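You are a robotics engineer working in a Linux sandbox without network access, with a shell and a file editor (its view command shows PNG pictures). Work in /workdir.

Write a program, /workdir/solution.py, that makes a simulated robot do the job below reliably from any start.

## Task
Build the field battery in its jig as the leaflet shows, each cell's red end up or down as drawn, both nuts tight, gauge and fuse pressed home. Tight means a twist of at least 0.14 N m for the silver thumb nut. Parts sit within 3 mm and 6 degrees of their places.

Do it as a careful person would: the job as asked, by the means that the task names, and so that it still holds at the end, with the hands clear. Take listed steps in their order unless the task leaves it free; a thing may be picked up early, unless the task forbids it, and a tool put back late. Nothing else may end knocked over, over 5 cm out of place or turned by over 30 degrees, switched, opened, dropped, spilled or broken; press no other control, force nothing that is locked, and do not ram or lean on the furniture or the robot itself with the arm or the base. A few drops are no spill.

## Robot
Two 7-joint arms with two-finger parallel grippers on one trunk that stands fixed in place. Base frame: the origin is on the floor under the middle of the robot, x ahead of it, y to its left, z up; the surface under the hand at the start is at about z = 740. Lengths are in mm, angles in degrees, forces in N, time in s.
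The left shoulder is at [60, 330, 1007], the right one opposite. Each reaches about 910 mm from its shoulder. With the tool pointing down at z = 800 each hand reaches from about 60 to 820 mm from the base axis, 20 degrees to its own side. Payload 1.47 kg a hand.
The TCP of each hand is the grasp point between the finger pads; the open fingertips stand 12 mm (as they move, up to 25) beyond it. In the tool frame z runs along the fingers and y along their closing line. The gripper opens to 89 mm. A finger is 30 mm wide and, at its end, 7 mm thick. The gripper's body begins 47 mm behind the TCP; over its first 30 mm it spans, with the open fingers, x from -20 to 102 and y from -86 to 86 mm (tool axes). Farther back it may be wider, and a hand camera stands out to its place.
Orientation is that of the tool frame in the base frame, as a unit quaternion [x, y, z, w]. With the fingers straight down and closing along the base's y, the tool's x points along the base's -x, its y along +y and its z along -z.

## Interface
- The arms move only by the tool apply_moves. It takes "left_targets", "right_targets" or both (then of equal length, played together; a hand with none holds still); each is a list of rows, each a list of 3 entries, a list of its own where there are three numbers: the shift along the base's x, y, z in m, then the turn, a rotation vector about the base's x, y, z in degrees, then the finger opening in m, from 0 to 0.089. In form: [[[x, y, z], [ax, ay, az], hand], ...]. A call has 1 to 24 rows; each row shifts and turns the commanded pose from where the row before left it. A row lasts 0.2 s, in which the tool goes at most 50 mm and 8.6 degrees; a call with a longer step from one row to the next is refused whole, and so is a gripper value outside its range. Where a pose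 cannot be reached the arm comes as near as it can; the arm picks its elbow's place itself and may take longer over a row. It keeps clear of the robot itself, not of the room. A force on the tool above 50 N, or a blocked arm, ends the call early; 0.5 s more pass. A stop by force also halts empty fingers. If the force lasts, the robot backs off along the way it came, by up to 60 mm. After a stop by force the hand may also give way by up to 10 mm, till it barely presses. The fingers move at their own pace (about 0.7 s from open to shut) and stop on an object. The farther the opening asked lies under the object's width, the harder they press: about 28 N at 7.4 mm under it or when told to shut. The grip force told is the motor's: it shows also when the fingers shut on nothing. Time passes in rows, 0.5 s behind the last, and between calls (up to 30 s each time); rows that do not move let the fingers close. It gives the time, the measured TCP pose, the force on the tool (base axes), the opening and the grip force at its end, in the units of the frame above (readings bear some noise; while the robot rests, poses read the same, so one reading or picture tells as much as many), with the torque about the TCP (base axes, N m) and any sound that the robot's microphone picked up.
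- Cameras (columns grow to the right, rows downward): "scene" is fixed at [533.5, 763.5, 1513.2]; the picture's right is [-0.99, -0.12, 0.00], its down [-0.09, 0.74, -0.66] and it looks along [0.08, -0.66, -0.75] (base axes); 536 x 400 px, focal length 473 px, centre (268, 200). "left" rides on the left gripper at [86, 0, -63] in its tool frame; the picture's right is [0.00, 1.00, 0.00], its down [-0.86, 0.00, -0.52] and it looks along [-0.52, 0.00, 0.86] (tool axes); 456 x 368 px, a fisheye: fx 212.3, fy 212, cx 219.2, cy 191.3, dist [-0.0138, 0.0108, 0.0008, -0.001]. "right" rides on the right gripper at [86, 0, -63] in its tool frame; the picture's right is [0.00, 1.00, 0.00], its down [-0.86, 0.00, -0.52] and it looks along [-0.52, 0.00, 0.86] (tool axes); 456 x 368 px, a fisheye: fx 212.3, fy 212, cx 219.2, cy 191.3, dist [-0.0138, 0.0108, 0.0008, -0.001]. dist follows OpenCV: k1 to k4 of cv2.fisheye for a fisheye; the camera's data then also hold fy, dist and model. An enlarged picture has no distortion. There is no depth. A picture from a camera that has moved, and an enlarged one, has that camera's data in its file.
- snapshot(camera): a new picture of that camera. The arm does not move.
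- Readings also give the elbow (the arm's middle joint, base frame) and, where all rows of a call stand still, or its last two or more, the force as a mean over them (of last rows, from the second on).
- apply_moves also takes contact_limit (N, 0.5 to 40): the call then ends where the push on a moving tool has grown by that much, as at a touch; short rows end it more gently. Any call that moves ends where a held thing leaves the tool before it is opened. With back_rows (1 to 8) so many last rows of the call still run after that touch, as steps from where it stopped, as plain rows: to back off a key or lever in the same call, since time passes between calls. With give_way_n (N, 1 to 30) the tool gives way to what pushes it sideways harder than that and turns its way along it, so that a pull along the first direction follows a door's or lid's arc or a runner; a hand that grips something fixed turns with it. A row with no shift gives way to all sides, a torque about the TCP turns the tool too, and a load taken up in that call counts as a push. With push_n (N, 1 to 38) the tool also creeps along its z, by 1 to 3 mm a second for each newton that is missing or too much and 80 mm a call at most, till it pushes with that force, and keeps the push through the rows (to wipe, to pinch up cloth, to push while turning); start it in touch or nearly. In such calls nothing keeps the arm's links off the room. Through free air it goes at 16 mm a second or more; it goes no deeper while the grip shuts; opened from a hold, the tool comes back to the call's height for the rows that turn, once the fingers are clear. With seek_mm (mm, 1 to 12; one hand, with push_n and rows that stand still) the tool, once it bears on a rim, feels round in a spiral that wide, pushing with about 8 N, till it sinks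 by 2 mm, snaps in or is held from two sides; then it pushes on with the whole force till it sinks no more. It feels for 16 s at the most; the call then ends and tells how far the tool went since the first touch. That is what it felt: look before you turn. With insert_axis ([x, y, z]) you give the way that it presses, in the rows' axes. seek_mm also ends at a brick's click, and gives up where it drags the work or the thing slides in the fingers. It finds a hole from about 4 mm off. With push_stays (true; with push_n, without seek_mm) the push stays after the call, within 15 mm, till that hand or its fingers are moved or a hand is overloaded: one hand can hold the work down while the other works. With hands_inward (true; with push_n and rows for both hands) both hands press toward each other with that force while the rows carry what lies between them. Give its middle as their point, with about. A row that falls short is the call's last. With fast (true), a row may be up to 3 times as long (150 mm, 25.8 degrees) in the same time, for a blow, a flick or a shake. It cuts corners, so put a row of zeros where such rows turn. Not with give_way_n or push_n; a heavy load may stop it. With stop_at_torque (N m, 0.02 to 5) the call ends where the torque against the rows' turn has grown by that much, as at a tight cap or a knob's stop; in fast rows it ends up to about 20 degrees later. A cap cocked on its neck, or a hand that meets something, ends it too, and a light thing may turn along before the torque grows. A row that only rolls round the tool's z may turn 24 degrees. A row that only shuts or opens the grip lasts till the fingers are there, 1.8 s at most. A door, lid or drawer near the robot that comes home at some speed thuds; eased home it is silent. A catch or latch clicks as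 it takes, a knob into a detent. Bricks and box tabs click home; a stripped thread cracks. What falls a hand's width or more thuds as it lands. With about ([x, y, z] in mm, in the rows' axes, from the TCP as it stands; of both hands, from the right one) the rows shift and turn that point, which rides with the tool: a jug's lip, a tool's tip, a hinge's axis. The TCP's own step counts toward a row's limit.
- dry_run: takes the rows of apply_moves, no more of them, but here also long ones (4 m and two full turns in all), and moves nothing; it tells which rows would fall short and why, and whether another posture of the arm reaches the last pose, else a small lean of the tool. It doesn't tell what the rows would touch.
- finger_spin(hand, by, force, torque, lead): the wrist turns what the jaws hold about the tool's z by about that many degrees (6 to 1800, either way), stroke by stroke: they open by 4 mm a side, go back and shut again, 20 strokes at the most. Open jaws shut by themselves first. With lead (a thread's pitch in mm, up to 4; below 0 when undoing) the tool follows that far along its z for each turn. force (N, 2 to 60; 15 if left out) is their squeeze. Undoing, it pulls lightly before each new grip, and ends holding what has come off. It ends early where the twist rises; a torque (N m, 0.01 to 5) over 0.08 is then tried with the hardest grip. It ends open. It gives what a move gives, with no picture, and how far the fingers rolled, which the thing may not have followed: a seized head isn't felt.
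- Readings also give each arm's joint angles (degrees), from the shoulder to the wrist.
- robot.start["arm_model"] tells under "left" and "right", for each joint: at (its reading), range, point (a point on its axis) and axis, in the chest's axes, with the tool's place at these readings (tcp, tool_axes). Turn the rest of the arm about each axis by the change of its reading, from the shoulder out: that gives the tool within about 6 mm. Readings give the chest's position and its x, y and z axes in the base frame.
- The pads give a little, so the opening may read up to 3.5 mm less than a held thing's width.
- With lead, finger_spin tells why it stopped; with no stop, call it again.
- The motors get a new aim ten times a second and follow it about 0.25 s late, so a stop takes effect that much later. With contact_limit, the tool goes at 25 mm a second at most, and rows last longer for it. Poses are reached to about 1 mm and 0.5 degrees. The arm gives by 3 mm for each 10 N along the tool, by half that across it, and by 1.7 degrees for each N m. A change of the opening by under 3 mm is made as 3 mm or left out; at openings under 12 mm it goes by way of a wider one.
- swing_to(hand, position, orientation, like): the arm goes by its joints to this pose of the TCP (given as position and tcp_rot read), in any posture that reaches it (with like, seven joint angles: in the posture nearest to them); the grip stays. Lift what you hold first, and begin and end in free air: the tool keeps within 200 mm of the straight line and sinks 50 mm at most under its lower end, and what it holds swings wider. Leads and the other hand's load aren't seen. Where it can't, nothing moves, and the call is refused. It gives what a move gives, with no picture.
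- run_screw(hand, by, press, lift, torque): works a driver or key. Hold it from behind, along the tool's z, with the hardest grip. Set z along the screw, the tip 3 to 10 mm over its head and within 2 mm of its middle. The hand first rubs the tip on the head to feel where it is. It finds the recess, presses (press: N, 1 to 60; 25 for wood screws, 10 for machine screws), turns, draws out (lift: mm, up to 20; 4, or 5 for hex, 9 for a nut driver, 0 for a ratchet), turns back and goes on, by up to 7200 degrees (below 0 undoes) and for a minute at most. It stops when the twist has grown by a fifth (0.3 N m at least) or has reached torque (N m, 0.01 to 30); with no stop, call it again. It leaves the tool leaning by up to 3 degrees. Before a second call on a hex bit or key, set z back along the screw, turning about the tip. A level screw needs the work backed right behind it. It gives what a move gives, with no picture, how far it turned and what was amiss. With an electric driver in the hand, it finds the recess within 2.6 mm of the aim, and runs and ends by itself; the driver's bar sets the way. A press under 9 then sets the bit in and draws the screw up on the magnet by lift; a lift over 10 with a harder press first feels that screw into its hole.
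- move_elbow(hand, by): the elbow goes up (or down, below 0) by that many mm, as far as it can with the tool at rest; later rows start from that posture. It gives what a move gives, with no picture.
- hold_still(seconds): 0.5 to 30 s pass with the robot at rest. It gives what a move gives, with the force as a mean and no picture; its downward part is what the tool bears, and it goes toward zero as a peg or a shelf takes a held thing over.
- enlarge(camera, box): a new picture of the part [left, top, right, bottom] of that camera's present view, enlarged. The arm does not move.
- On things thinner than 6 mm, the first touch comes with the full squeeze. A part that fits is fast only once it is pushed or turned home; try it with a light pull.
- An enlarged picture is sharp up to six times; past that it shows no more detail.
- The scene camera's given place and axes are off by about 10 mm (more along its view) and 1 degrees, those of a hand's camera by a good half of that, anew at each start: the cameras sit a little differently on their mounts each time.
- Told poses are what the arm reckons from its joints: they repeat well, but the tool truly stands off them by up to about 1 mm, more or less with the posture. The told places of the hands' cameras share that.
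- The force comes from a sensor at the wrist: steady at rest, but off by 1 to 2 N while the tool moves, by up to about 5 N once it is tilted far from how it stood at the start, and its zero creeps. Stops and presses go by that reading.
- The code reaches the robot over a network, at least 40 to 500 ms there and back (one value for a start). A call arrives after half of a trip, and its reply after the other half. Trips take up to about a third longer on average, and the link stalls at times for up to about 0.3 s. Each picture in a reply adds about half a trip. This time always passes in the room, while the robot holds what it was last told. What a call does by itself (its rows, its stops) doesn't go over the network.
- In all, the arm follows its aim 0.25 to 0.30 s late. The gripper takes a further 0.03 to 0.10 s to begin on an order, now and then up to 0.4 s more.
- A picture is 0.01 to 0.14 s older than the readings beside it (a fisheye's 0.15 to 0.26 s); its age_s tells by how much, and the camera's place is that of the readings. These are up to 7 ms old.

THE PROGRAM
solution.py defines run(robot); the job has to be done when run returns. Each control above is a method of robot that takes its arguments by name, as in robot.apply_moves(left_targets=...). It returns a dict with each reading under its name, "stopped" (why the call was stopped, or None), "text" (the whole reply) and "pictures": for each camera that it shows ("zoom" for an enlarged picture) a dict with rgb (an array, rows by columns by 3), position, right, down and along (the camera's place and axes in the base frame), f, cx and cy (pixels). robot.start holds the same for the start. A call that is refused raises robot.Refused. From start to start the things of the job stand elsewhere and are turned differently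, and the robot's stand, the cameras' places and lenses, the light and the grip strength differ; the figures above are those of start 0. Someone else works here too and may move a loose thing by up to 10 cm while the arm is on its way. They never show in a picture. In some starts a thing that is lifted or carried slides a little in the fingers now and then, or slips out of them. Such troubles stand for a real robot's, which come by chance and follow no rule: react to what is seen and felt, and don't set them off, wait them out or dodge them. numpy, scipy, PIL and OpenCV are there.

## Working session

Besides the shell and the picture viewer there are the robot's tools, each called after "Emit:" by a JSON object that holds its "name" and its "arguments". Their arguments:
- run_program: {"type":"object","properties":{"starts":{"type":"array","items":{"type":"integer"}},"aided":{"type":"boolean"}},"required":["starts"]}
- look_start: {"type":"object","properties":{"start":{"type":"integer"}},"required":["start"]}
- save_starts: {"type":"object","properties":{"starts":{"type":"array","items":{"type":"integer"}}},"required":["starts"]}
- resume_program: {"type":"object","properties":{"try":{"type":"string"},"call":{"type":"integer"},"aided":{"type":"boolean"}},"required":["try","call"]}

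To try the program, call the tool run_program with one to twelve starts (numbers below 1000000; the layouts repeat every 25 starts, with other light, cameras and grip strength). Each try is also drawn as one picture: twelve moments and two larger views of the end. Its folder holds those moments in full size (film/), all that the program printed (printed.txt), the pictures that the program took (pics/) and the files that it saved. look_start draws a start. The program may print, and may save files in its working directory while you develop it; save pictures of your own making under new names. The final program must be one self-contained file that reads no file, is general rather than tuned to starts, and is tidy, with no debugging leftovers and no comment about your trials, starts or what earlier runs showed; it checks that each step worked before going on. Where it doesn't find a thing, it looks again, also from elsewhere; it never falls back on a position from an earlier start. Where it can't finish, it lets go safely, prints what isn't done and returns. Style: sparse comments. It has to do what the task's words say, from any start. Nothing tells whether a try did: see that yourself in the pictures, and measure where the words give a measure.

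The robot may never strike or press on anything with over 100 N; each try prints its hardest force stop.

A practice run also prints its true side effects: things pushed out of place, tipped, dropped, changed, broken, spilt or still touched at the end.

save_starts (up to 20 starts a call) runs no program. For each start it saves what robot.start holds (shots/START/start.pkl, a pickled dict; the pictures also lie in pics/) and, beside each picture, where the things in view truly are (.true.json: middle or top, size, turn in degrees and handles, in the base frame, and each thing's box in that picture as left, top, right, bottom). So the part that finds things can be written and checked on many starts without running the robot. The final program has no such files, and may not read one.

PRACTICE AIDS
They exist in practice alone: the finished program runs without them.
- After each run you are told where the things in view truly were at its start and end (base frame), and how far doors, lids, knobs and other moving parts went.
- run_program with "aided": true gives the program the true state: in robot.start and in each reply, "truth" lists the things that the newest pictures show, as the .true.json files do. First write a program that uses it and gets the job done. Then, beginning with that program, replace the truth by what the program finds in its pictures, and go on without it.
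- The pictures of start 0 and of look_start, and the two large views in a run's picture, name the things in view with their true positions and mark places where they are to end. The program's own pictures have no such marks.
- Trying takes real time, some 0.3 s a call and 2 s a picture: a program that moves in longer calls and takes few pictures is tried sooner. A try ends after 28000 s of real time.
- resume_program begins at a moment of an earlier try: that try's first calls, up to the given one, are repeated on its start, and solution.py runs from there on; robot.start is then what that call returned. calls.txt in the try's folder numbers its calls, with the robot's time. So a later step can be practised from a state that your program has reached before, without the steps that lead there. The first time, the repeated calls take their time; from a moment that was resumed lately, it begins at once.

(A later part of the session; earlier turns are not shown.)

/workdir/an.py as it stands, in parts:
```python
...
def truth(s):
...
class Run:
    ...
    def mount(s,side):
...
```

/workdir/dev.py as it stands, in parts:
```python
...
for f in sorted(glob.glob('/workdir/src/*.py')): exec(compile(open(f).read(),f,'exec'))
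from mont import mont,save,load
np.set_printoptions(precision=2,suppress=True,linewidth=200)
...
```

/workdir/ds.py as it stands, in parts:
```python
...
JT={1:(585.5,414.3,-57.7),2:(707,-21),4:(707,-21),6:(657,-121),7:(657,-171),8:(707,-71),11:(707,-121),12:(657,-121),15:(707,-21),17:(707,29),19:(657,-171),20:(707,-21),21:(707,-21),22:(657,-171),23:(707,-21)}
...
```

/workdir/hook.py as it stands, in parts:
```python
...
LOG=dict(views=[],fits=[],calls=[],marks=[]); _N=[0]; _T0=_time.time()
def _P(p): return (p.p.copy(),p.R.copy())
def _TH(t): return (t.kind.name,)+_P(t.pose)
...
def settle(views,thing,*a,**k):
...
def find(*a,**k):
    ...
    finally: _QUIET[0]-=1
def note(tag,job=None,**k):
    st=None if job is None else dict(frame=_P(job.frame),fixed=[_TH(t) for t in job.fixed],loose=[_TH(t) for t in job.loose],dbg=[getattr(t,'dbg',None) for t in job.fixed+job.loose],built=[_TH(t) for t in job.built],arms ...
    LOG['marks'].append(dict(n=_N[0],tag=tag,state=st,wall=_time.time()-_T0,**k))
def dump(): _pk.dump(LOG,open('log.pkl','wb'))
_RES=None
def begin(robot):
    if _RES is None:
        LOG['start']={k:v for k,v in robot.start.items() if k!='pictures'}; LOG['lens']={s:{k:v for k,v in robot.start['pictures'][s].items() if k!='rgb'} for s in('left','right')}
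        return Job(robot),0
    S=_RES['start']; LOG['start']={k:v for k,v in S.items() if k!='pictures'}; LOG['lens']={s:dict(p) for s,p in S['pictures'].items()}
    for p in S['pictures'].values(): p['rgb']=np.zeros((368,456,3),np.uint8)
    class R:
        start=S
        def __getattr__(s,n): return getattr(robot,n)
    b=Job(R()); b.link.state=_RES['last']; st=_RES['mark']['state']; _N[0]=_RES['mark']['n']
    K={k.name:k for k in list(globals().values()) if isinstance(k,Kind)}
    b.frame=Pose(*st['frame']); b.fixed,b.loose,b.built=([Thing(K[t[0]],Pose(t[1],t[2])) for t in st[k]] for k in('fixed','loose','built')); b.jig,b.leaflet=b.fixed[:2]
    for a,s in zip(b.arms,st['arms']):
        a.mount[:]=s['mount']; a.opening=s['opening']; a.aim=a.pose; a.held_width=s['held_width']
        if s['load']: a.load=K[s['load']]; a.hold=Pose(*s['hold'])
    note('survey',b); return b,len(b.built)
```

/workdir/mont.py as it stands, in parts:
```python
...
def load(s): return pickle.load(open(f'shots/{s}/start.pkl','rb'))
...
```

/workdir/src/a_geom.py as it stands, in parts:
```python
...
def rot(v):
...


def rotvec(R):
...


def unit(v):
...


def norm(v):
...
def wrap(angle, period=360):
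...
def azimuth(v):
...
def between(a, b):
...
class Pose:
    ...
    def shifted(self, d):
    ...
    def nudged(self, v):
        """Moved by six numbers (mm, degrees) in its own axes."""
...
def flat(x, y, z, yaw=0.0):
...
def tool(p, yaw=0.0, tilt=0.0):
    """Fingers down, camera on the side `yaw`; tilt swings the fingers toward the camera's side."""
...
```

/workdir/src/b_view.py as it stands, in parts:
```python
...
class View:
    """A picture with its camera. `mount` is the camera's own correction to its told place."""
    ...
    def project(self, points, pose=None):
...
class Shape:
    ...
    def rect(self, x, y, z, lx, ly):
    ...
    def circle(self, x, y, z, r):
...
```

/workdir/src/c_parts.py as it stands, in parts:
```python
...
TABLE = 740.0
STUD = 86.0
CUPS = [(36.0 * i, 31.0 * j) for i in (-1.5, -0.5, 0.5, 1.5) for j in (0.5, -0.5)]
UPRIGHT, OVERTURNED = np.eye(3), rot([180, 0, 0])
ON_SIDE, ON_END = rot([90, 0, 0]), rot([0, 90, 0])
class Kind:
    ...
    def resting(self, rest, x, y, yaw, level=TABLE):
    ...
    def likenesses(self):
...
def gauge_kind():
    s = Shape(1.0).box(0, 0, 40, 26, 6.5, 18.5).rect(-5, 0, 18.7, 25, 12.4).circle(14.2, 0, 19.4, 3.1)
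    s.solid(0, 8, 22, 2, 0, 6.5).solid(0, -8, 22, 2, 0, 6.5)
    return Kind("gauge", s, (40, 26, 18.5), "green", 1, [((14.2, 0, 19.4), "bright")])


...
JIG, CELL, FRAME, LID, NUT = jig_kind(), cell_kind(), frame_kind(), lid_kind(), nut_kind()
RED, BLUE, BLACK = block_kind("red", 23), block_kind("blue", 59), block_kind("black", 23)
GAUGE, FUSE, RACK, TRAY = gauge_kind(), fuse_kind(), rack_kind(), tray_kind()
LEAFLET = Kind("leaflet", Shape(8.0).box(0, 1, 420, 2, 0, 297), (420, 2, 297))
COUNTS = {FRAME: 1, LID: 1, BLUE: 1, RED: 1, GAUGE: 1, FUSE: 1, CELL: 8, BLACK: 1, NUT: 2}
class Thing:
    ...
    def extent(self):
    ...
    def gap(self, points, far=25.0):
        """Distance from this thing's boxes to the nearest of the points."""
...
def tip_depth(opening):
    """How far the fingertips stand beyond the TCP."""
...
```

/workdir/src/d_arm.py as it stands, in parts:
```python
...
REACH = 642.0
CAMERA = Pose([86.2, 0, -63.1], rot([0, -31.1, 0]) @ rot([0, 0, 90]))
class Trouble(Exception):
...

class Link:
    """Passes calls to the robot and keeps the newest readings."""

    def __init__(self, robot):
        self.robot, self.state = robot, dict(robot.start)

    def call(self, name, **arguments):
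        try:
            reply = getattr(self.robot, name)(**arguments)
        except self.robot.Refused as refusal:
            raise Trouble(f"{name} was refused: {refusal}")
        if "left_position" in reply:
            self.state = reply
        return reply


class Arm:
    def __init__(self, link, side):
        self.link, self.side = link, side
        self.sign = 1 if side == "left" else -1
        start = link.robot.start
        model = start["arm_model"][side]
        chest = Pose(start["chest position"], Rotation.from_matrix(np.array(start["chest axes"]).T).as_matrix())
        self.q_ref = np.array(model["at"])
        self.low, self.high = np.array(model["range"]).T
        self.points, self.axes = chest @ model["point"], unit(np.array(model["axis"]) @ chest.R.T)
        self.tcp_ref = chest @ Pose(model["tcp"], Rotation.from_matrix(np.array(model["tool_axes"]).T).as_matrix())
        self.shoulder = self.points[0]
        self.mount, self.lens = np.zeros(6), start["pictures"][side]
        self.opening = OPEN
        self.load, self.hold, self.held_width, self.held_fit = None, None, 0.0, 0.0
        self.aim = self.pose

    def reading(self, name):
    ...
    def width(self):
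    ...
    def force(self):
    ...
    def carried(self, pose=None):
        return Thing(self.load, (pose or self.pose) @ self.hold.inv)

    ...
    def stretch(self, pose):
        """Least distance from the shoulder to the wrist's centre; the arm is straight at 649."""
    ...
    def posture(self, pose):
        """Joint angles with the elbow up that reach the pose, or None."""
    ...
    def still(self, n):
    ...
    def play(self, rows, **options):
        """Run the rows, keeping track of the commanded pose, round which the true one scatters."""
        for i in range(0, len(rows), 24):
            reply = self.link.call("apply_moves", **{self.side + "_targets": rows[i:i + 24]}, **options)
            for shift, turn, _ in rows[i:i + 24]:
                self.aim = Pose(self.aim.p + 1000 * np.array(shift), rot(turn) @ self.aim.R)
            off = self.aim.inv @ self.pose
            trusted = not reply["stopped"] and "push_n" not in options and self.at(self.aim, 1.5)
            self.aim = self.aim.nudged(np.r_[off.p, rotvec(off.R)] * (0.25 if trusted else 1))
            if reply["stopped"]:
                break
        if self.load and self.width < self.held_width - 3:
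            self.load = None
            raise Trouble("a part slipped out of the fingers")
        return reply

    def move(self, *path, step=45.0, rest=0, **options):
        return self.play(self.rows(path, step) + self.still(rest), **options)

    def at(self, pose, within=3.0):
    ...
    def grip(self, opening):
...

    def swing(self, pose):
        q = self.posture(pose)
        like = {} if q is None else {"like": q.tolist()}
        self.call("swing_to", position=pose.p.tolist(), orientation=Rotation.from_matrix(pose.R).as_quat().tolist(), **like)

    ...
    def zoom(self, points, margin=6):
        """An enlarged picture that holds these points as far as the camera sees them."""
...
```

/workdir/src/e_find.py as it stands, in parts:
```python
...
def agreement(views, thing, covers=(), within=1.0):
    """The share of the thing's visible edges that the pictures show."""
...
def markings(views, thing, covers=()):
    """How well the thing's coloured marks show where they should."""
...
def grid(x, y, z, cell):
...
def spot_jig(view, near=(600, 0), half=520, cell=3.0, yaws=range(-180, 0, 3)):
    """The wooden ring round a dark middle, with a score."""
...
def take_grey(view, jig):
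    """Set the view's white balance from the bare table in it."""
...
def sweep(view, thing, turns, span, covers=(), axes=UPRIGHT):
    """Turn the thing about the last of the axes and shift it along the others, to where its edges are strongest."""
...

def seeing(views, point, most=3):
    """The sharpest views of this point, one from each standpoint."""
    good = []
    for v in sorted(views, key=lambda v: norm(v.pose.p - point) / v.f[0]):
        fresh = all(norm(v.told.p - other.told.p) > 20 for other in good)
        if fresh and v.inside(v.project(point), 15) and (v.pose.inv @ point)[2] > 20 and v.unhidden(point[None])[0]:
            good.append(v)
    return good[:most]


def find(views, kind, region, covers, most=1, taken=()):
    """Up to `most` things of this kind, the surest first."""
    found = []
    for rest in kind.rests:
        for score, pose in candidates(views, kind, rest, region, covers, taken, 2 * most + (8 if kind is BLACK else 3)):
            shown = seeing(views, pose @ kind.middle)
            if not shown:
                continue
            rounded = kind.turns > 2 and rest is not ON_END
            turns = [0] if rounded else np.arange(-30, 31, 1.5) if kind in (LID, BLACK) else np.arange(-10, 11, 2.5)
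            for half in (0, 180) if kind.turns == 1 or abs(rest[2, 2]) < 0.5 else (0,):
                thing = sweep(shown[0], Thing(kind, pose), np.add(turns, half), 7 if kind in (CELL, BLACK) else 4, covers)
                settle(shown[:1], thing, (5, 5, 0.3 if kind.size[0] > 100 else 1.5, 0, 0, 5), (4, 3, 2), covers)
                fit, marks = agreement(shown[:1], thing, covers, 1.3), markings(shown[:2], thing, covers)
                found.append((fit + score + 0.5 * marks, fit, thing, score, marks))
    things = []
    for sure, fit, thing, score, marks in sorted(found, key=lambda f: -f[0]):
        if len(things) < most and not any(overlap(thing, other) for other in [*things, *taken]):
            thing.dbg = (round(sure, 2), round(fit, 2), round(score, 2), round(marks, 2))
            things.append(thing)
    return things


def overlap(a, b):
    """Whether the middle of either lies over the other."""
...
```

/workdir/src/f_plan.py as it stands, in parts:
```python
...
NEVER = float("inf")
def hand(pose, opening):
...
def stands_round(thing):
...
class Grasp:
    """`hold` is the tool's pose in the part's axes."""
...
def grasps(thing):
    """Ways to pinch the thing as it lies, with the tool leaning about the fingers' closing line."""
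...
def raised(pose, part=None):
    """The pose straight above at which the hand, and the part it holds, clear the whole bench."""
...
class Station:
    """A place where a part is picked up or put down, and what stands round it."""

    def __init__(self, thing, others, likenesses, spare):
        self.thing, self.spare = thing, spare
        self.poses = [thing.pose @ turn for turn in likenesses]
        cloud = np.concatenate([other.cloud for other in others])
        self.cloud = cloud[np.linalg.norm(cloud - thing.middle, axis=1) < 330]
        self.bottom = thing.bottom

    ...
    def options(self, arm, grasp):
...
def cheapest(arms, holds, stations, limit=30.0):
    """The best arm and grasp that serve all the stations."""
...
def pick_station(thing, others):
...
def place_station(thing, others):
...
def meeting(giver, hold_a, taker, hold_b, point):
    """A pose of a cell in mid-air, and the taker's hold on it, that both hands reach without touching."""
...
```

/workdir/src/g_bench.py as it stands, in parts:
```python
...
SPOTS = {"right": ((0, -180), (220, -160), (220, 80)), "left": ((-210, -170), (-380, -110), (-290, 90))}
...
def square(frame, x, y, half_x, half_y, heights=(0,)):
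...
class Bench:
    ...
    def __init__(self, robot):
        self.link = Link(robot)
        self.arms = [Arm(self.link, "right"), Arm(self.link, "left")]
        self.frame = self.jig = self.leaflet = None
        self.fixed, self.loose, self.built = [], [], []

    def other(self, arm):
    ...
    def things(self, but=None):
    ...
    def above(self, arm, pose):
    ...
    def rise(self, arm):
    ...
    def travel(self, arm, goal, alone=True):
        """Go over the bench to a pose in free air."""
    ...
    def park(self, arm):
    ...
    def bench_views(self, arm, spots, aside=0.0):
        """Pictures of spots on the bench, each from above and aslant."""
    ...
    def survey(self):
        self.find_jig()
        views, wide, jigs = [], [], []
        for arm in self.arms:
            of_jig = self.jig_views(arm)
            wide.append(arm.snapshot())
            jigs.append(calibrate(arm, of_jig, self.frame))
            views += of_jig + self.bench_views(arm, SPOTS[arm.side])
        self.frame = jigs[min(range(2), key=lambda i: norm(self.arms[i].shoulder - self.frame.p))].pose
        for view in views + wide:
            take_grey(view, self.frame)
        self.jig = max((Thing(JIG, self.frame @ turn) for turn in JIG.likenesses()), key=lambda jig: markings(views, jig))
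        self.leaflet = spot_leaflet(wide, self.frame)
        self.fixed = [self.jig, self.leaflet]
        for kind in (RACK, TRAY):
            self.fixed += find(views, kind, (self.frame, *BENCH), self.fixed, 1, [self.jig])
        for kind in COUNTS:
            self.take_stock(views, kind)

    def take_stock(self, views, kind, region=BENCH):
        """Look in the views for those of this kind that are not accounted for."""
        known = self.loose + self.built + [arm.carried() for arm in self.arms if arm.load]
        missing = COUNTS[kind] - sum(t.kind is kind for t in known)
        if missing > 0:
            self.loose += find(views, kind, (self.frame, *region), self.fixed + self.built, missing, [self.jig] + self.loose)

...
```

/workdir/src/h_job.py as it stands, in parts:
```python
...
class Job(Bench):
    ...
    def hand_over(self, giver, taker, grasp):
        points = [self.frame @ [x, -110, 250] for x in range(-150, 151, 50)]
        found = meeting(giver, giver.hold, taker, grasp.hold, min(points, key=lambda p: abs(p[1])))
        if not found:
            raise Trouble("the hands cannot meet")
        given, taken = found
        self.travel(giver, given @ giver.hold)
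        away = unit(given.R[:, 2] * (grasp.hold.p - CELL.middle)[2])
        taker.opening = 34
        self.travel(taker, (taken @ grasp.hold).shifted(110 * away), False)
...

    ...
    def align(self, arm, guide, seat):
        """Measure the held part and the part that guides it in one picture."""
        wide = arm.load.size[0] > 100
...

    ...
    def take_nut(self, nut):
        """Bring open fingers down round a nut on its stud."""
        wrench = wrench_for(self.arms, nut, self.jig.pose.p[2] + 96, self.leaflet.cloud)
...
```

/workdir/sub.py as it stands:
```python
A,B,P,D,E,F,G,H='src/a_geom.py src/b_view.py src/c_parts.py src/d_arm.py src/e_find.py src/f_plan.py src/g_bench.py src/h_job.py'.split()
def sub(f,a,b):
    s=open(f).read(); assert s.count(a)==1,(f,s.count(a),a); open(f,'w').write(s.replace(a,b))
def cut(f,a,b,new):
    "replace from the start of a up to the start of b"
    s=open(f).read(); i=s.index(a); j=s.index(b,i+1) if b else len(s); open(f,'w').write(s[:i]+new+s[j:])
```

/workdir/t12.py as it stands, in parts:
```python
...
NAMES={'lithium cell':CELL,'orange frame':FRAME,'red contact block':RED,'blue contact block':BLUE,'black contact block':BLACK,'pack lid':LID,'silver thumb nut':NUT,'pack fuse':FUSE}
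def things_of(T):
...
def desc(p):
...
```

```bash
cd /workdir && cp -r src v/src_old && git init -q 2>/dev/null; rm src/h_job.py && cat > src/h_hand.py <<'E'

# ---------------------------------------------------------------- handling parts

def total(route):
    return sum(plan.cost for plan in route)


class Handling(Bench):
    def route(self, thing, goal, others):
        """One plan that takes the thing to the goal, or two that meet in mid-air; None if there is neither."""
        pick, place = pick_station(thing, others), place_station(goal, others)
        routes = [[cheapest(self.arms, grasps(thing), [pick, place])]]
        if thing.kind is CELL and thing.pose.R[2, 2] * goal.pose.R[2, 2] < -0.5:
            routes = [[cheapest([arm], grasps(thing), [pick]), cheapest([self.other(arm)], grasps(goal), [place])]
                      for arm in self.arms]
        return min((route for route in routes if all(route)), key=total, default=None)

    def choose(self, goal):
        """The loose part that gets to the goal most easily, and its route; None if none gets there at one go."""
        for likeness in (1, 0, -1):
            routes = [(thing, self.route(thing, goal, self.things(but=thing))) for thing in self.loose
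                      if thing.kind is goal.kind and round(thing.pose.R[2, 2] * goal.pose.R[2, 2]) == likeness]
            if any(route for _, route in routes):
                return min((r for r in routes if r[1]), key=lambda r: total(r[1]))
        return None

    def free_places(self, kind, others, most):
        """Poses in which a part can rest on bare table, the handiest places first."""
        cloud = np.concatenate([other.cloud for other in others])
        cloud = cloud[cloud[:, 2] < TABLE + 80, :2]
        spots = (self.frame @ grid((-400, 261), (-240, 61), 0, 20.0)).reshape(-1, 3)
        room = np.array([np.linalg.norm(cloud - spot[:2], axis=1).min() for spot in spots]) - norm(kind.size[:2]) / 2
        cost = np.linalg.norm(spots - [540, 0, TABLE], axis=1) + 8 * np.maximum(0, 45 - room)
        cost[room < 8] = NEVER
        for _ in range(most):
            if cost.min() < NEVER:
                spot = spots[cost.argmin()]
                cost[np.linalg.norm(spots - spot, axis=1) < 70] = NEVER
                yield [kind.resting(rest, *spot[:2], yaw) for rest in kind.rests for yaw in range(0, 360, 45)]

    def detour(self, goal):
        """A loose part and a plan that lays it down where it has a route to the goal."""
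        for thing in (t for t in self.loose if t.kind is goal.kind):
            others = self.things(but=thing)
            pick, holds, found = pick_station(thing, others), grasps(thing), []
            for poses in self.free_places(thing.kind, others, 6):
                for staged in (Thing(thing.kind, pose) for pose in poses):
                    plan = cheapest(self.arms, holds, [pick, pick_station(staged, others)])
                    onward = plan and self.route(staged, goal, others)
                    if onward:
                        found.append([plan, *onward])
                if found:
                    return thing, min(found, key=total)[0]
        raise Trouble(f"there is no way to bring a {goal.kind.name} to its place")

    def sight(self, arm, thing, span):
        """Measure a thing again from where the hand now is; returns the picture, or None if it is not there."""
        view = take_grey(arm.zoom(thing.cloud, 6 + 2 * span), self.frame)
        covers = self.things(but=thing)
        sweep(view, thing, [0] if stands_round(thing) else np.linspace(-span, span, 9), span, covers)
        settle([view], thing, (5, 5, 0, 0, 0, 5), (6, 4, 3, 2), covers)
        log(f"s{agreement([view], thing, covers, 2):.2f}/{markings([view], thing, covers):.1f}")
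        return view if agreement([view], thing, covers, 2) > 0.45 else None

    def pick(self, plan, thing):
        arm, grasp, stop = plan.arm, plan.grasp, plan.stops[0]
        thing.pose, arm.opening = stop.part, stop.opening
        pose = thing.pose @ grasp.hold
        log("\npick", thing.kind.name, arm.side, round(plan.cost, 1), "tilt", round(between(pose.R[:, 2], -Z)))
        self.travel(arm, raised(pose))
        self.loose.remove(thing)
        self.lost = thing
        clearance = thing.middle[2] + thing.extent[2] / 2 + 8 - hand(pose, stop.opening).bottom
        for span, upper, lower in ((7, clearance + 15, clearance), (2.5, clearance, 3), (2, 3, 2)):
            if not self.sight(arm, thing, span):
                raise Trouble(f"the {thing.kind.name} is not where it was")
            pose = thing.pose @ grasp.hold
            arm.move(pose.shifted(Z * upper), pose.shifted(Z * lower), rest=2, contact_limit=6)
            if not arm.at(pose.shifted(Z * lower)):
                raise Trouble(f"something is in the way to the {thing.kind.name}")
        if arm.move(pose, step=1, contact_limit=3)["stopped"]:
            arm.move(arm.aim.shifted(Z * 1.2))
        view = arm.close_on(grasp.width) and self.sight(arm, thing, 2)
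        if not view:
            arm.grip(stop.opening)
            raise Trouble(f"the fingers missed the {thing.kind.name}")
        arm.load = Load(arm, thing, view)
        self.lost = None
        arm.move(arm.aim.shifted(Z * 20), step=10)
        self.rise(arm)

    def lower(self, arm, pose):
        """Let the held part down until it bears; returns how far that is above the tool's `pose`."""
        if arm.pose.p[2] - pose.p[2] > 4:
            arm.move(arm.aim.shifted(Z * (pose.p[2] + 3 - arm.pose.p[2])), step=2.5, contact_limit=5)
        if arm.pose.p[2] - pose.p[2] < 4.5:
            arm.move(arm.aim.shifted(Z * (pose.p[2] - 4 - arm.pose.p[2])), step=1, contact_limit=3)
        log("end", round(arm.pose.p[2] - pose.p[2], 1))
        return arm.pose.p[2] - pose.p[2]

    def put_down(self, arm, stop):
        log("put down")
        self.travel(arm, self.above(arm, stop.part @ arm.load.hold))
        arm.load.check(arm.zoom(arm.carried().cloud))
        arm.move((stop.part @ arm.load.hold).shifted(Z * 15), step=20)
        self.lower(arm, stop.part @ arm.load.hold)
        self.loose.append(Thing(arm.load.kind, stop.part))
        arm.let_go(stop.opening)
        self.rise(arm)

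    def lay_aside(self, arm):
        """Lay whatever the hand holds on a free part of the table."""
        kind, others = arm.load.kind, self.things()
        for poses in self.free_places(kind, others, 12):
            stations = [pick_station(Thing(kind, pose @ turn), others) for pose in poses for turn in kind.likenesses()[::6]]
            plans = [cheapest([arm], [Grasp(arm.load.hold, arm.width + 1, 0)], [station]) for station in stations]
            if any(plans):
                return self.put_down(arm, min(filter(None, plans), key=lambda plan: plan.cost).stops[0])
        raise Trouble(f"there is no place to lay the {kind.name} down")

    def hand_over(self, giver, taker, grasp):
        """Pass a cell from one hand to the other, which takes it by its other end."""
        points = sorted((self.frame @ [x, -110, 250] for x in range(-150, 251, 50)), key=lambda p: abs(p[1]))
        found = next(filter(None, (meeting(giver, giver.load.hold, taker, grasp.hold, p) for p in points[:4])), None)
        if not found:
            raise Trouble("the hands cannot meet")
        given, taken = found
        self.travel(giver, given @ giver.load.hold)
        giver.load.check(giver.zoom(giver.carried().cloud))
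        away = unit(given.R[:, 2] * (grasp.hold.p - CELL.middle)[2])
        cell = Thing(CELL, giver.carried().pose @ given.inv @ taken)
        taker.opening = 34
        self.travel(taker, (cell.pose @ grasp.hold).shifted(110 * away), False)

        def measure(span):
            view, covers = taker.zoom(cell.cloud, 6 + 2 * span), [hand(giver.pose, giver.width + 1)]
            sweep(view, cell, [0], span, covers, view.pose.R)
            settle([view], cell, (2, 2, 0.5, 1, 1, 0), (8, 6, 4, 3, 2), covers, cell.pose.R)
            log(f"h{agreement([view], cell, covers, 2):.2f}")
            return view

        try:
            for distance, span in ((35, 6), (0, 2)):
                taker.move((cell.pose @ grasp.hold).shifted(distance * away), rest=2, contact_limit=6)
                giver.check_grip()
                measure(span)
            taker.move(cell.pose @ grasp.hold)
            if not taker.close_on(grasp.width):
                raise Trouble("the other hand missed the cell")
        except Trouble:
            taker.grip(34)
            taker.move(taker.pose.shifted(110 * away), step=20)
            raise
        giver.let_go(34)
        giver.play(giver.still(2))
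        taker.load = Load(taker, cell, measure(3))
        giver.move(giver.pose.shifted(-110 * away), step=20)
        self.park(giver)
E
cat > src/i_nuts.py <<'E'

# ---------------------------------------------------------------- turning nuts

PITCH = 0.8
LID_TOP = TABLE + 96.5
TIGHT, FIRM = 0.15, 0.2


class Wrench:
    """A hand that turns a nut about its stud in strokes, from the yaw `first` clockwise to `last`."""

    def __init__(self, arm, nut, tilt):
        self.arm, self.nut = arm, nut
        R, corner = tool([0, 0, 0], 0, tilt).R, [-15.5, 0, tip_depth(NUT.size[0])]
        self.hold = Pose([min(7, tilt / 2) - 15.5, 0, 3] - R @ corner, R)
        self.first = self.last = self.yaw = self.zero = 0.0

    def pose(self, yaw):
        lead = PITCH * wrap(yaw - (self.first + self.last) / 2) / 360
        return flat(*self.nut.pose.p[:2], LID_TOP + lead, yaw) @ self.hold

    def widen(self, obstacle):
        """Find the widest stroke that the arm reaches, and return its angle."""
        arm, heading = self.arm, azimuth(self.nut.middle - self.arm.shoulder)
        good = np.array([yaw for yaw in heading + np.arange(-120, 121, 5)
                         if 280 < arm.stretch(self.pose(yaw)) < REACH - 4 and hand(self.pose(yaw), 34).gap(obstacle) > 8])
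        run = max(np.split(good, np.flatnonzero(np.diff(good) > 6) + 1), key=len)
        if len(run) < 2:
            return 0.0
        self.yaw, half = (run[0] + run[-1]) / 2, min(80, (run[-1] - run[0]) / 2)
        self.first, self.last = self.yaw + half, self.yaw - half
        poses = [self.pose(self.first), self.pose(self.last), raised(self.pose(self.yaw))]
        return 2 * half * all(arm.stretch(p) < REACH and arm.posture(p) is not None for p in poses)

    def turn(self, yaw, **options):
        path = [self.pose(a) for a in np.linspace(self.yaw, yaw, int(abs(yaw - self.yaw) / 8) + 2)[1:]]
        stopped = self.arm.move(*path, **options)["stopped"]
        middle = (self.first + self.last) / 2
        self.yaw = middle + wrap(self.arm.pose.yaw - middle) if stopped else yaw
        return stopped

    def twist(self):
        lever = (self.arm.pose.p - self.nut.middle) / 1000
        return self.arm.reading("moment")[2] + np.cross(lever, self.arm.force)[2] - self.zero

    def regrip(self, opening):
        self.arm.grip(30)
        self.turn(self.first, rest=3)
        self.zero += self.twist()
        self.arm.grip(opening)
        if abs(self.arm.width - NUT.size[0] + 1) > 3:
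            self.arm.grip(34)
            raise Trouble("the nut is not between the fingers")

    def run_down(self, most):
        """Turn with a light grip until the nut bears or has gone `most` degrees."""
        turned = 0.0
        while turned < most - 1:
            self.regrip(NUT.size[0] - 5)
            bears = self.turn(max(self.last, self.first + turned - most), stop_at_torque=0.09)
            turned += self.first - self.yaw
            self.nut.pose.p[2] = max(LID_TOP, self.nut.pose.p[2] - PITCH * (self.first - self.yaw) / 360)
            if bears:
                break
        log("ran", round(turned), self.arm.force.round())

    def is_threaded(self):
        """A light pull tells a nut on its thread from one that only lies on the stud."""
        held = self.arm.move(self.arm.aim.shifted(Z * 2.5), step=0.5, contact_limit=2)["stopped"]
        self.arm.move(self.pose(self.yaw))
        return bool(held)

    def wring(self):
        """One stroke with the hardest grip, in small steps; returns the greatest twist met."""
        self.regrip(0)
        peak = 0.0
        while self.yaw - 3 >= self.last and peak < FIRM:
            self.turn(self.yaw - 3)
            peak = max(peak, self.twist())
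        log(f"wrung {self.first - self.yaw:.0f} {peak:.2f} {self.arm.reading('grasp_force')}")
        return peak

    def tighten(self):
        peaks = []
        while len(peaks) < 8:
            peaks.append(self.wring())
            if peaks[-1] >= FIRM or sum(peak >= TIGHT for peak in peaks) >= 3:
                return
            if peaks[-1] < 0.06:
                self.run_down(4 * 360)
        raise Trouble("a nut does not get tight")


def wrench_for(arms, nut, obstacle):
    """The way to turn the nut that has a useful stroke with the least lean."""
    for least in (90, 40):
        for tilt in range(0, 36, 5):
            wrenches = [Wrench(arm, nut, tilt) for arm in arms]
            strokes = [wrench.widen(obstacle) for wrench in wrenches]
            if max(strokes) >= least:
                return wrenches[int(np.argmax(strokes))]
    raise Trouble("no hand can turn the nut")
E
cat > src/j_job.py <<'E'

# ---------------------------------------------------------------- the job

class Step:
    """A part, its seat in the jig, the part that guides it, and how far above its seat it meets that part."""

    def __init__(self, kind, seat, guide, entry):
        self.kind, self.seat, self.guide, self.entry = kind, seat, guide, entry


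STACK = [Step(CELL, flat(x, y, 8), JIG, 13) for x, y in CUPS[0:2] + CUPS[4:6]]
STACK += [Step(CELL, Pose([x, y, 73], OVERTURNED), JIG, 13) for x, y in CUPS[2:4] + CUPS[6:8]]
STACK += [Step(FRAME, flat(0, 0, 60), JIG, 48.5)]
STACK += [Step(kind, flat(x, 0, 73), FRAME, 5) for kind, x in ((RED, -54), (BLUE, 0), (BLACK, 54))]
STACK += [Step(LID, flat(0, 0, 87), JIG, 21.5)]
STACK += [Step(NUT, flat(x, 0, 101.5), LID, 7) for x in (-STUD, STUD)]
PLUGS = [Step(GAUGE, flat(22, 0, 98.6), LID, 6.5), Step(FUSE, flat(-36, 0, 98), LID, 7)]


class Target:
    """Where the held part has to go; it follows the part that guides it as that is measured anew."""

    def __init__(self, arm, part, guide, entry):
        self.arm, self.entry = arm, entry
        self.guide = Thing(guide.kind, guide.pose)
        self.seat = guide.pose.inv @ part

    @property
    def part(self):
        return self.guide.pose @ self.seat

    def over(self, height):
        return (self.part @ self.arm.load.hold).shifted(Z * height)

    @property
    def height(self):
        return self.arm.pose.p[2] - self.over(0).p[2]


class Job(Handling):
    def align(self, arm, target):
        """Measure the held part and the part that guides it in one picture."""
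        guide, wide = target.guide, arm.load.kind.size[0] > 100
        view = arm.zoom(np.r_[arm.carried().cloud, guide.cloud if wide else square(target.part, 0, 0, 45, 35)])
        arm.load.check(view)
        covers = [arm.carried()] + [t for t in self.things() if t.kind is not guide.kind]
        settle([view], guide, (2, 2, 1, 0.1, 0.1, 1) if wide else (2, 2, 0, 0, 0, 1), (6, 4, 3, 2, 2), covers)
        log(f"a{agreement([view], guide, covers, 1.5):.2f}")

    def approach(self, arm, target):
        """Bring the held part to just above its mouth."""
        self.align(arm, target)
        arm.move(target.over(target.entry + 15), target.over(target.entry + 5), rest=2, contact_limit=6)
        self.align(arm, target)
        arm.move(target.over(target.entry + 3))

    def drop_in(self, arm, target):
        self.approach(arm, target)
        arm.move(target.over(target.entry - 4), step=1, contact_limit=3)
        log("in", round(target.height - target.entry, 1))
        if target.height > target.entry - 2.5:
            arm.play(arm.still(2), push_n=8, seek_mm=3, insert_axis=[0, 0, -1])
            log("SEEK", (arm.pose.p - target.over(0).p).round(1))
        return self.lower(arm, target.over(0)) < 2.5

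    def over_studs(self, arm, target):
        """Feel a long part onto the studs, one end after the other."""
        aside = -75 * self.frame.R[:, 1] - 35 * unit(target.over(0).R[:, 0] * [1, 1, 0])
        self.travel(arm, self.above(arm, target.over(target.entry + 20).shifted(aside)))
        self.align(arm, target)
        arm.move(target.over(target.entry + 20))
        tips = target.part.shifted(Z * target.entry)
        far = X * np.sign((tips.inv @ (arm.pose @ CAMERA.p))[0])

        def pose(a, b):
            a, b = a + far * STUD, b - far * STUD
            return tips @ Pose(a, rot(unit(np.cross(far, a - b)) * between(far, a - b))) @ Pose(-far * STUD) @ arm.load.hold

        def sinks(up, down):
            arm.move(up, step=3, rest=3)
            free = arm.force
            arm.move(down, step=1.5, rest=4)
            log(f"t{(arm.force - free)[2]:.1f}")
            if arm.force[2] - free[2] < 0.8:
                return True
            arm.move(up, step=3, rest=2)
            arm.load.check(arm.zoom(arm.carried().cloud))
            return False

        rings = [(0, 0)] + [(rot([0, 0, 360 * i / n]) @ X * r)[:2] for r, n in ((0.9, 6), (1.8, 12)) for i in range(n)]
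        for x, y in rings:
            if sinks(pose([x, y, 2.5], [x, y, 9]), pose([x, y, -3], [x, y, 3.5])):
                for swing in (0, 0.8, -0.8, 1.6, -1.6, 2.4, -2.4):
                    if sinks(pose([x, y, -3], [x, y + swing, 2.5]), pose([x, y, -3], [x, y + swing, -3])):
                        return self.lower(arm, target.over(0)) < 3
        return False

    def push_in(self, arm, target):
        self.approach(arm, target)
        arm.move(target.over(-9), step=1.5, contact_limit=18)
        log("pushed", round(target.height, 1))
        for _ in range(2):
            arm.move(arm.pose, rest=2)
        return bool(arm.move(arm.aim.shifted(Z * 4), step=0.5, contact_limit=3)["stopped"])

    def insert(self, arm, stop, step):
        target = Target(arm, stop.part, next(t for t in self.things() if t.kind is step.guide), step.entry)
        way = self.over_studs if step.kind in (FRAME, LID) else self.push_in if step in PLUGS else self.drop_in
        for _ in range(3):
            if way != self.over_studs:
                self.travel(arm, self.above(arm, target.over(step.entry + 20)))
            if way(arm, target):
                log("truth", arm.zoom(np.r_[arm.carried().cloud, square(target.part, 0, 0, 45, 35)]).n)
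                self.built.append(Thing(step.kind, stop.part))
                arm.let_go(stop.opening)
                return self.rise(arm)
            arm.move(arm.aim.shifted(Z * (step.entry + 8 - target.height)), step=5)
        raise Trouble(f"the {step.kind.name} does not go into its place")

    def fit(self, step):
        """Put one part in its place, and put right what goes wrong on the way."""
        goal = Thing(step.kind, self.jig.pose @ step.seat)
        for tries_left in range(6, -1, -1):
            try:
                found = self.choose(goal)
                if not found:
                    thing, plan = self.detour(goal)
                    self.pick(plan, thing)
                    self.put_down(plan.arm, plan.stops[1])
                    continue
                thing, (first, *rest) = found
                last = rest[0] if rest else first
                self.pick(first, thing)
                if rest:
                    self.hand_over(first.arm, last.arm, last.grasp)
                return self.insert(last.arm, last.stops[-1], step)
            except Trouble as trouble:
                log("\nTROUBLE", trouble)
                note("trouble", self)
                if not tries_left:
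                    raise
                self.recover(trouble)
        raise Trouble(f"the {step.kind.name} does not get to its place")

    def recover(self, trouble):
        """Empty the hands and find again what has gone astray."""
        for arm in self.arms:
            self.rise(arm)
        for arm in self.arms:
            if arm.load:
                self.lay_aside(arm)
        lost, self.lost = getattr(trouble, "part", self.lost), None
        if lost:
            self.look_round(lost)
        self.search()

    def take_nut(self, nut):
        """Bring open fingers down round a nut on its stud."""
        wrench = wrench_for(self.arms, nut, self.leaflet.cloud)
        arm = wrench.arm
        log("\nnut", arm.side, round(between(wrench.hold.R[:, 2], -Z)), round(wrench.first - wrench.last))
        arm.opening = 34
        self.travel(arm, raised(wrench.pose(wrench.yaw)))
        for height, span in ((19, 3), (0, 2)):
            if not self.sight(arm, nut, span):
                raise Trouble("a nut is not on its stud")
            arm.move(wrench.pose(wrench.yaw).shifted(Z * height), rest=2, contact_limit=5)
        return wrench

    def fasten(self):
        """Draw the nuts down in turn, as one alone would tip the lid up."""
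        def start(wrench):
            wrench.run_down(5 * 360)
            if not wrench.is_threaded():
                raise Trouble("a nut does not catch its thread")

        def bring_to_bear(wrench):
            wrench.run_down(8 * 360)

        a, b = (thing for thing in self.built if thing.kind is NUT)
        for nut, actions in ((a, [start]), (b, [bring_to_bear]), (a, [bring_to_bear, Wrench.tighten]),
                             (b, [Wrench.tighten]), (a, [Wrench.tighten])):
            wrench = self.take_nut(nut)
            try:
                for action in actions:
                    action(wrench)
            finally:
                wrench.arm.grip(34)
                wrench.turn((wrench.first + wrench.last) / 2)
                self.rise(wrench.arm)

    def press_home(self, part):
        """Press on a plug with the shut fingers until it sinks no more."""
        top = part.pose @ (Z * part.kind.size[2])
        arm, pose = poking(self.arms, top, self.leaflet.cloud)
        arm.opening = 0
        self.travel(arm, raised(pose))
        arm.move(pose.shifted(Z * 12), step=10, rest=2)
        heights = []
        for limit in (3, 24, 3, 24, 3):
            arm.move(pose.shifted(-14 * Z), step=1.5, contact_limit=limit)
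            heights.append(arm.pose.p[2] - pose.p[2])
            arm.move(pose.shifted(Z * max(4, heights[-1] + 3)), rest=2)
        log("\npress", arm.side, round(between(pose.R[:, 2], -Z)), np.round(heights, 1))
        self.rise(arm)
        if abs(heights[-1]) > 3 or heights[2] - heights[-1] > 0.8:
            raise Trouble(f"the {part.kind.name} does not go home")

    def build(self):
        for step in STACK[len(self.built):]:
            self.fit(step)
            note(f"step{len(self.built)}", self)
        if not self.fastened:
            self.fasten()
            self.fastened = True
            note("fastened", self)
        for step in PLUGS[len(self.built) - len(STACK):]:
            self.fit(step)
            self.press_home(self.built[-1])
            note(f"step{len(self.built)}", self)

    def withdraw(self):
        for arm in self.arms:
            self.rise(arm)
        for arm in self.arms:
            if arm.load:
                self.lay_aside(arm)
        for arm in self.arms:
            self.park(arm)
E
python - <<'E'
from sub import *
sub(D,'''class Link:''','''class Slipped(Trouble):
    def __init__(self, part):
        super().__init__(f"the {part.kind.name} slipped out of the fingers")
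        self.part = part


class Link:''')
sub(D,"self.load, self.hold, self.held_width, self.held_fit = None, None, 0.0, 0.0","self.load = None")
sub(D,"Thing(self.load, (pose or self.pose) @ self.hold.inv)","Thing(self.load.kind, (pose or self.pose) @ self.load.hold.inv)")
cut(D,"            off = self.aim.inv @ self.pose","    def move(self","""            if reply["stopped"] or "push_n" in options:
                self.aim = self.pose
                break
            if options.get("contact_limit", 0) < 10:
                off = self.aim.inv @ self.pose
                self.aim = self.aim.nudged(np.r_[off.p, rotvec(off.R)] * (0.25 if self.at(self.aim, 1.5) else 1))
        self.check_grip()
        return reply

    def check_grip(self):
        if self.load and self.width < self.load.width - 3:
            part, self.load = self.carried(), None
            raise Slipped(part)

""")
sub(D,'''    def swing(self, pose):''','''    def close_on(self, width):
        """Grip hard; true if the fingers meet something of that width."""
        self.grip(width - 12)
        self.play(self.still(2))
        return abs(self.width - width + 1) < 3

    def let_go(self, opening):
        self.load = None
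        self.grip(opening)

    def swing(self, pose):''')
sub(E,'''def seeing(views''','''class Load:
    """A part in the fingers; `hold` is the tool's pose in the part's axes."""

    def __init__(self, arm, thing, view):
        self.arm, self.kind, self.width = arm, thing.kind, arm.width
        self.hold = thing.pose.inv @ arm.pose
        shown = self.refit(view, Thing(thing.kind, thing.pose))
        self.shown, self.fit = arm.pose.inv @ shown.pose, agreement([view], shown, (), 2)

    def refit(self, view, thing):
        return settle([view], thing, (4, 4, 0.2, 0.2, 0.2, 4), (6, 4, 3, 2, 2), (), self.arm.pose.R @ ON_SIDE)

    def check(self, view):
        """Follow the part if the picture shows that it has slid between the pads since it was gripped."""
        tcp = self.arm.pose
        was, now = Thing(self.kind, tcp @ self.shown), Thing(self.kind, tcp @ self.shown)
        before = agreement([view], was, (), 2)
        if before < 0.8 * self.fit:
            sweep(view, now, np.linspace(-12, 12, 13), 8, (), tcp.R @ ON_SIDE)
        self.refit(view, now)
        moved = np.linalg.norm(view.project(now.cloud) - view.project(was.cloud), axis=1).max()
        moved *= norm(view.pose.p - was.middle) / view.f[0]
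        log(f"m{moved:.1f}/{self.fit:.2f}/{before:.2f}/{agreement([view], now, (), 2):.2f}")
        if moved > 0.6 and agreement([view], now, (), 2) > before + 0.1:
            log("SLID")
            self.hold = self.hold @ self.shown @ now.pose.inv @ tcp
            self.shown = tcp.inv @ now.pose


def seeing(views''')
sub(E,'''        if len(things) < most and not any(overlap(thing, other) for other in [*things, *taken]):
            thing.dbg = (round(sure, 2), round(fit, 2), round(score, 2), round(marks, 2))
''','''        if sure > 1.25 and len(things) < most and not any(overlap(thing, other) for other in [*things, *taken]):
            log(f"{kind.name[:3]}{sure:.2f}")
''')
s=open(F).read()+'''

def poking(arms, point, obstacle):
    """The arm and the pose with the least lean in which the shut fingers bear on the point from above."""
    for tilt in range(0, 61, 5):
        found, tip = [], [-14.5 * (tilt > 0), 0, tip_depth(0)]
        for arm in arms:
            R = tool(point, azimuth(point - arm.shoulder), tilt).R
            pose = Pose(point - R @ tip, R)
            if 280 < arm.stretch(pose) and max(arm.stretch(pose), arm.stretch(raised(pose))) < REACH - 15:
                if hand(pose, 0).gap(obstacle) > 8 and arm.posture(pose) is not None:
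                    found.append((arm, pose))
        if found:
            return min(found, key=lambda f: f[0].stretch(f[1]))
    raise Trouble("no hand can press there")
'''
open(F,'w').write(s)
sub(G,"self.frame = self.jig = self.leaflet = None","self.frame = self.jig = self.leaflet = self.lost = None\n        self.fastened = False")
sub(G,'''        for kind in COUNTS:
            self.take_stock(views, kind)

    def take_stock''','''        for kind in COUNTS:
            self.take_stock(views, kind)
        self.search()

    def missing(self, kind):
        return COUNTS[kind] - sum(t.kind is kind for t in self.loose + self.built)

    def take_stock''')
cut(G,"        known = self.loose + self.built",None,'''        if self.missing(kind):
            self.loose += find(views, kind, (self.frame, *region), self.fixed + self.built, self.missing(kind),
                               [self.jig] + self.loose)

    def search(self):
        """Go over the whole bench again, from other places, while any part is missing."""
        for aside in (60, -60):
            if any(map(self.missing, COUNTS)):
                log("\\nsearch")
                views = [view for arm in self.arms for view in self.bench_views(arm, SPOTS[arm.side], aside)]
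                self.loose = []
                for kind in COUNTS:
                    self.take_stock(views, kind)

    def look_round(self, thing):
        """Look for a thing round the place where it was last."""
        arm = min(self.arms, key=lambda arm: abs(norm(thing.middle - arm.shoulder) - 550))
        x, y, _ = self.frame.inv @ thing.middle
        half = 125 + thing.kind.size.max() / 2
        self.take_stock(self.bench_views(arm, [(x, y)]), thing.kind, ((x - half, x + half), (y - half, y + half)))
''')
sub(P,'.rect(-5, 0, 18.7, 25, 12.4).circle(14.2, 0, 19.4, 3.1)','.rect(-5.1, 0, 18.9, 24.3, 12.2).circle(14, 0, 19.9, 3.05)')
sub(P,'[((14.2, 0, 19.4), "bright")]','[((14, 0, 19.9), "bright")]')
sub('sub.py',"src/h_job.py'.split()","src/h_hand.py'.split(); I,J='src/i_nuts.py','src/j_job.py'")
cut('hook.py','def note(tag','def dump()','''def log(*a):
    LOG['text']=LOG.get('text','')+' '.join(str(x) for x in a)+' '
    if a and str(a[0]).startswith('\\n'): LOG['text']+=f'@{_N[0]} '
def note(tag,job=None,**k):
    st=None if job is None or job.frame is None else dict(frame=_P(job.frame),fixed=[_TH(t) for t in job.fixed],loose=[_TH(t) for t in job.loose],built=[_TH(t) for t in job.built],fastened=job.fastened,lost=job.lost and _TH(job.lost),arms=[dict(mount=a.mount.copy(),opening=a.opening,load=a.load and dict(kind=a.load.kind.name,hold=_P(a.load.hold),shown=_P(a.load.shown),width=a.load.width,fit=a.load.fit)) for a in job.arms])
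    LOG['marks'].append(dict(n=_N[0],tag=tag,state=st,wall=_time.time()-_T0,**k)); dump()
''')
cut('hook.py',"        a.mount[:]=s['mount']",None,'''        a.mount[:]=s['mount']; a.opening=s['opening']; a.aim=a.pose; L=s['load']
        if L: a.load=Load.__new__(Load); a.load.__dict__.update(arm=a,kind=K[L['kind']],hold=Pose(*L['hold']),shown=Pose(*L['shown']),width=L['width'],fit=L['fit'])
    b.fastened=st.get('fastened',len(b.built)>=15)
    note('survey',b); return b,len(b.built)
''')
sub('dev.py',"from mont import","def log(*a): print(*a,end=' ')\ndef note(*a): pass\nfrom mont import")
E
cat > probe.py <<'E'
def run(robot):
    b,k=begin(robot)
    try:
        if b.jig is None: b.survey(); note('survey',b)
        b.build(); print('DONE')
    except Trouble as e: print('GAVE UP at',len(b.built),e); log('\nGAVE UP',e); note('end',b)
    except Exception:
        import traceback; log('\n',traceback.format_exc()); note('end',b); print('CRASH',traceback.format_exc()[-300:]); return
    try: b.withdraw()
    finally: dump()
E
cat t12.py | head -30
```

```text
from ds import *
NAMES={'lithium cell':CELL,'orange frame':FRAME,'red contact block':RED,'blue contact block':BLUE,'black contact block':BLACK,'pack lid':LID,'silver thumb nut':NUT,'pack fuse':FUSE}
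def things_of(T):
    out=[]
    for t in T:
        k=NAMES[t['name']]; rest=UPRIGHT if t['tilt']<30 else OVERTURNED if t['tilt']>150 else ON_SIDE if k is FUSE else ON_END
        out.append(Thing(k,k.resting(rest,*t['centre'][:2],t['yaw'],t['foot_top_z'][0])))
    return out
def desc(p):
    if p is None: return 'NONE'
    P=[s.part@p.grasp.hold for s in p.stops]
    return f"{p.arm.side[0]}{p.cost:.1f}:"+'>'.join(f"t{norm(p.arm.attitude(q)[0]):.0f}w{p.arm.attitude(q)[1]:.0f}o{s.opening-p.grasp.width:.0f}" for q,s in zip(P,p.stops))
if __name__=='__main__':
  for s in map(int,sys.argv[1:]):
    class R: start=load(s)
    arms=[Arm(Link(R),x) for x in('left','right')]; J=flat(*JT[s][:2],740,(JT[s]+(-102.7,))[2])
    loose=things_of(truth(s)); fixed=[Thing(JIG,J),Thing(LEAFLET,J@Pose([10,132,0],rot([-30,0,0])))]
    seats=[(CELL,flat(x,y,8)) for x,y in CUPS[0:2]+CUPS[4:6]]+[(CELL,Pose([x,y,73],OVERTURNED)) for x,y in CUPS[2:4]+CUPS[6:8]]
    seats+=[(FRAME,flat(0,0,60)),(RED,flat(-54,0,73)),(BLUE,flat(0,0,73)),(BLACK,flat(54,0,73)),(LID,flat(0,0,87)),(NUT,flat(-86,0,96)),(NUT,flat(86,0,96)),(FUSE,flat(-36,0,97))]
    out=f'{s}'; t0=time.time()
    for k,seat in seats:
        goal=Thing(k,J@seat); c=[t for t in loose if t.kind is k]; c.sort(key=lambda t:(-round(t.pose.R[2,2]*goal.pose.R[2,2]),norm(t.middle-J.p))); t=c[0]; loose.remove(t)
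        a,b=pick_station(t,fixed+loose),place_station(goal,fixed+loose)
        p=cheapest(arms,grasps(t),[a,b])
        out+=f' {k.name[:4]} '+desc(p)
        if p is None:
            p=cheapest(arms,grasps(t),[a]); q=cheapest(arms,grasps(goal),[b]); out+=f'({desc(p)}|{desc(q)})'
        fixed.append(goal)
    print(out,round(time.time()-t0))
```

```bash
cd /workdir && cat > t13.py <<'E'
from t12 import *
NAMES['charge gauge module']=GAUGE
for s in map(int,sys.argv[1:]):
    class R: start=load(s)
    b=Job(R); J=flat(*JT[s][:2],740,(JT[s]+(-102.7,))[2]); b.frame=J; b.jig=Thing(JIG,J); b.leaflet=Thing(LEAFLET,J@Pose([10,132,0],rot([-30,0,0]))); b.fixed=[b.jig,b.leaflet]
    b.loose=things_of(truth(s)); out=f'{s}'; t0=time.time(); slow=0
    for st in STACK+PLUGS:
        goal=Thing(st.kind,J@st.seat); t1=time.time()
        if not any(t.kind is st.kind for t in b.loose): out+=f' no-{st.kind.name}'*(st.kind is not GAUGE); b.built.append(goal); continue
        try:
            f=b.choose(goal)
            if not f:
                t,p=b.detour(goal); out+=f' {st.kind.name} via {desc(p)}'; t.pose=p.stops[1].part; f=b.choose(goal)
            if total(f[1])>9 or st.kind is FUSE: out+=f' {st.kind.name} '+'|'.join(map(desc,f[1]))
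            b.loose.remove(f[0])
        except Trouble as e: out+=f' !!{e}'
        b.built.append(goal); slow=max(slow,time.time()-t1)
        try:
            if st.kind is NUT: w=wrench_for(b.arms,goal,b.leaflet.cloud); out+=f' W{w.arm.side[0]}{between(w.hold.R[:,2],-Z):.0f}/{w.first-w.last:.0f}'
        except Trouble as e: out+=f' !!{e}'
    for t in b.built[-2:]: a,p=poking(b.arms,t.pose@(Z*20),b.leaflet.cloud); out+=f' P{a.side[0]}{between(p.R[:,2],-Z):.0f}'
    print(out,f'{time.time()-t0:.0f}s/{slow:.0f}',flush=True)
E
(python t13.py $(seq 0 12) > v/a.txt 2>&1 &  python t13.py $(seq 13 24) > v/b.txt 2>&1; wait); cat v/a.txt v/b.txt
```

```text
Traceback (most recent call last):
  File "/workdir/t13.py", line 5, in <module>
    b=Job(R); J=flat(*JT[s][:2],740,(JT[s]+(-102.7,))[2]); b.frame=J; b.jig=Thing(JIG,J); b.leaflet=Thing(LEAFLET,J@Pose([10,132,0],rot([-30,0,0]))); b.fixed=[b.jig,b.leaflet]
                      ~~^^^
KeyError: 0
Traceback (most recent call last):
  File "/workdir/t13.py", line 5, in <module>
    b=Job(R); J=flat(*JT[s][:2],740,(JT[s]+(-102.7,))[2]); b.frame=J; b.jig=Thing(JIG,J); b.leaflet=Thing(LEAFLET,J@Pose([10,132,0],rot([-30,0,0]))); b.fixed=[b.jig,b.leaflet]
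                      ~~^^^
KeyError: 13
```

```bash
cd /workdir && grep -n "JT" *.py | head -5; cat > t.py <<'E'
from t12 import *
out={}
for s in range(25):
    class R: start=load(s)
    b=Job(R); best=[]
    p=R.start['pictures']['scene']; V=[View(p,Pose(p['position'],np.c_[p['right'],p['down'],p['along']]),np.zeros(6),[])]+[a.view(a.lens) for a in b.arms]
    sc,J=max((spot_jig(v,cell=4,yaws=list(range(-112,-92,3))+list(range(-66,-50,3))) for v in V),key=lambda f:f[0]); out[s]=(round(J.p[0]),round(J.p[1]),round(J.yaw),round(sc,2))
print(out)
E
python t.py
```

```text
ds.py:12:JT={1:(585.5,414.3,-57.7),2:(707,-21),4:(707,-21),6:(657,-121),7:(657,-171),8:(707,-71),11:(707,-121),12:(657,-121),15:(707,-21),17:(707,29),19:(657,-171),20:(707,-21),21:(707,-21),22:(657,-171),23:(707,-21)}
ds.py:14:    f=f'/workdir/v/cal{s}.pk'; L=ds(s); J=flat(*JT[s][:2],740,(JT[s]+(-102.7,))[2])
t12.py:16:    arms=[Arm(Link(R),x) for x in('left','right')]; J=flat(*JT[s][:2],740,(JT[s]+(-102.7,))[2])
t13.py:5:    b=Job(R); J=flat(*JT[s][:2],740,(JT[s]+(-102.7,))[2]); b.frame=J; b.jig=Thing(JIG,J); b.leaflet=Thing(LEAFLET,J@Pose([10,132,0],rot([-30,0,0]))); b.fixed=[b.jig,b.leaflet]
{0: (706, 78, -103, 0.41), 1: (594, 410, -57, 0.32), 2: (706, -6, -103, 0.31), 3: (726, -42, -103, 0.41), 4: (714, -22, -103, 0.39), 5: (702, -14, -103, 0.36), 6: (666, -134, -103, 0.29), 7: (662, -162, -103, 0.29), 8: (690, -94, -103, 0.39), 9: (658, -18, -100, 0.27), 10: (706, -22, -103, 0.34), 11: (718, -118, -103, 0.42), 12: (582, -146, -103, 0.23), 13: (718, -22, -103, 0.4), 14: (706, -26, -100, 0.29), 15: (718, -30, -100, 0.39), 16: (626, -30, -103, 0.23), 17: (726, 18, -103, 0.29), 18: (654, -178, -103, 0.39), 19: (638, -182, -103, 0.33), 20: (626, -6, -103, 0.26), 21: (638, 22, -100, 0.17), 22: (666, -174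, -103, 0.36), 23: (626, -2, -100, 0.23), 24: (698, -38, -103, 0.38)}
```

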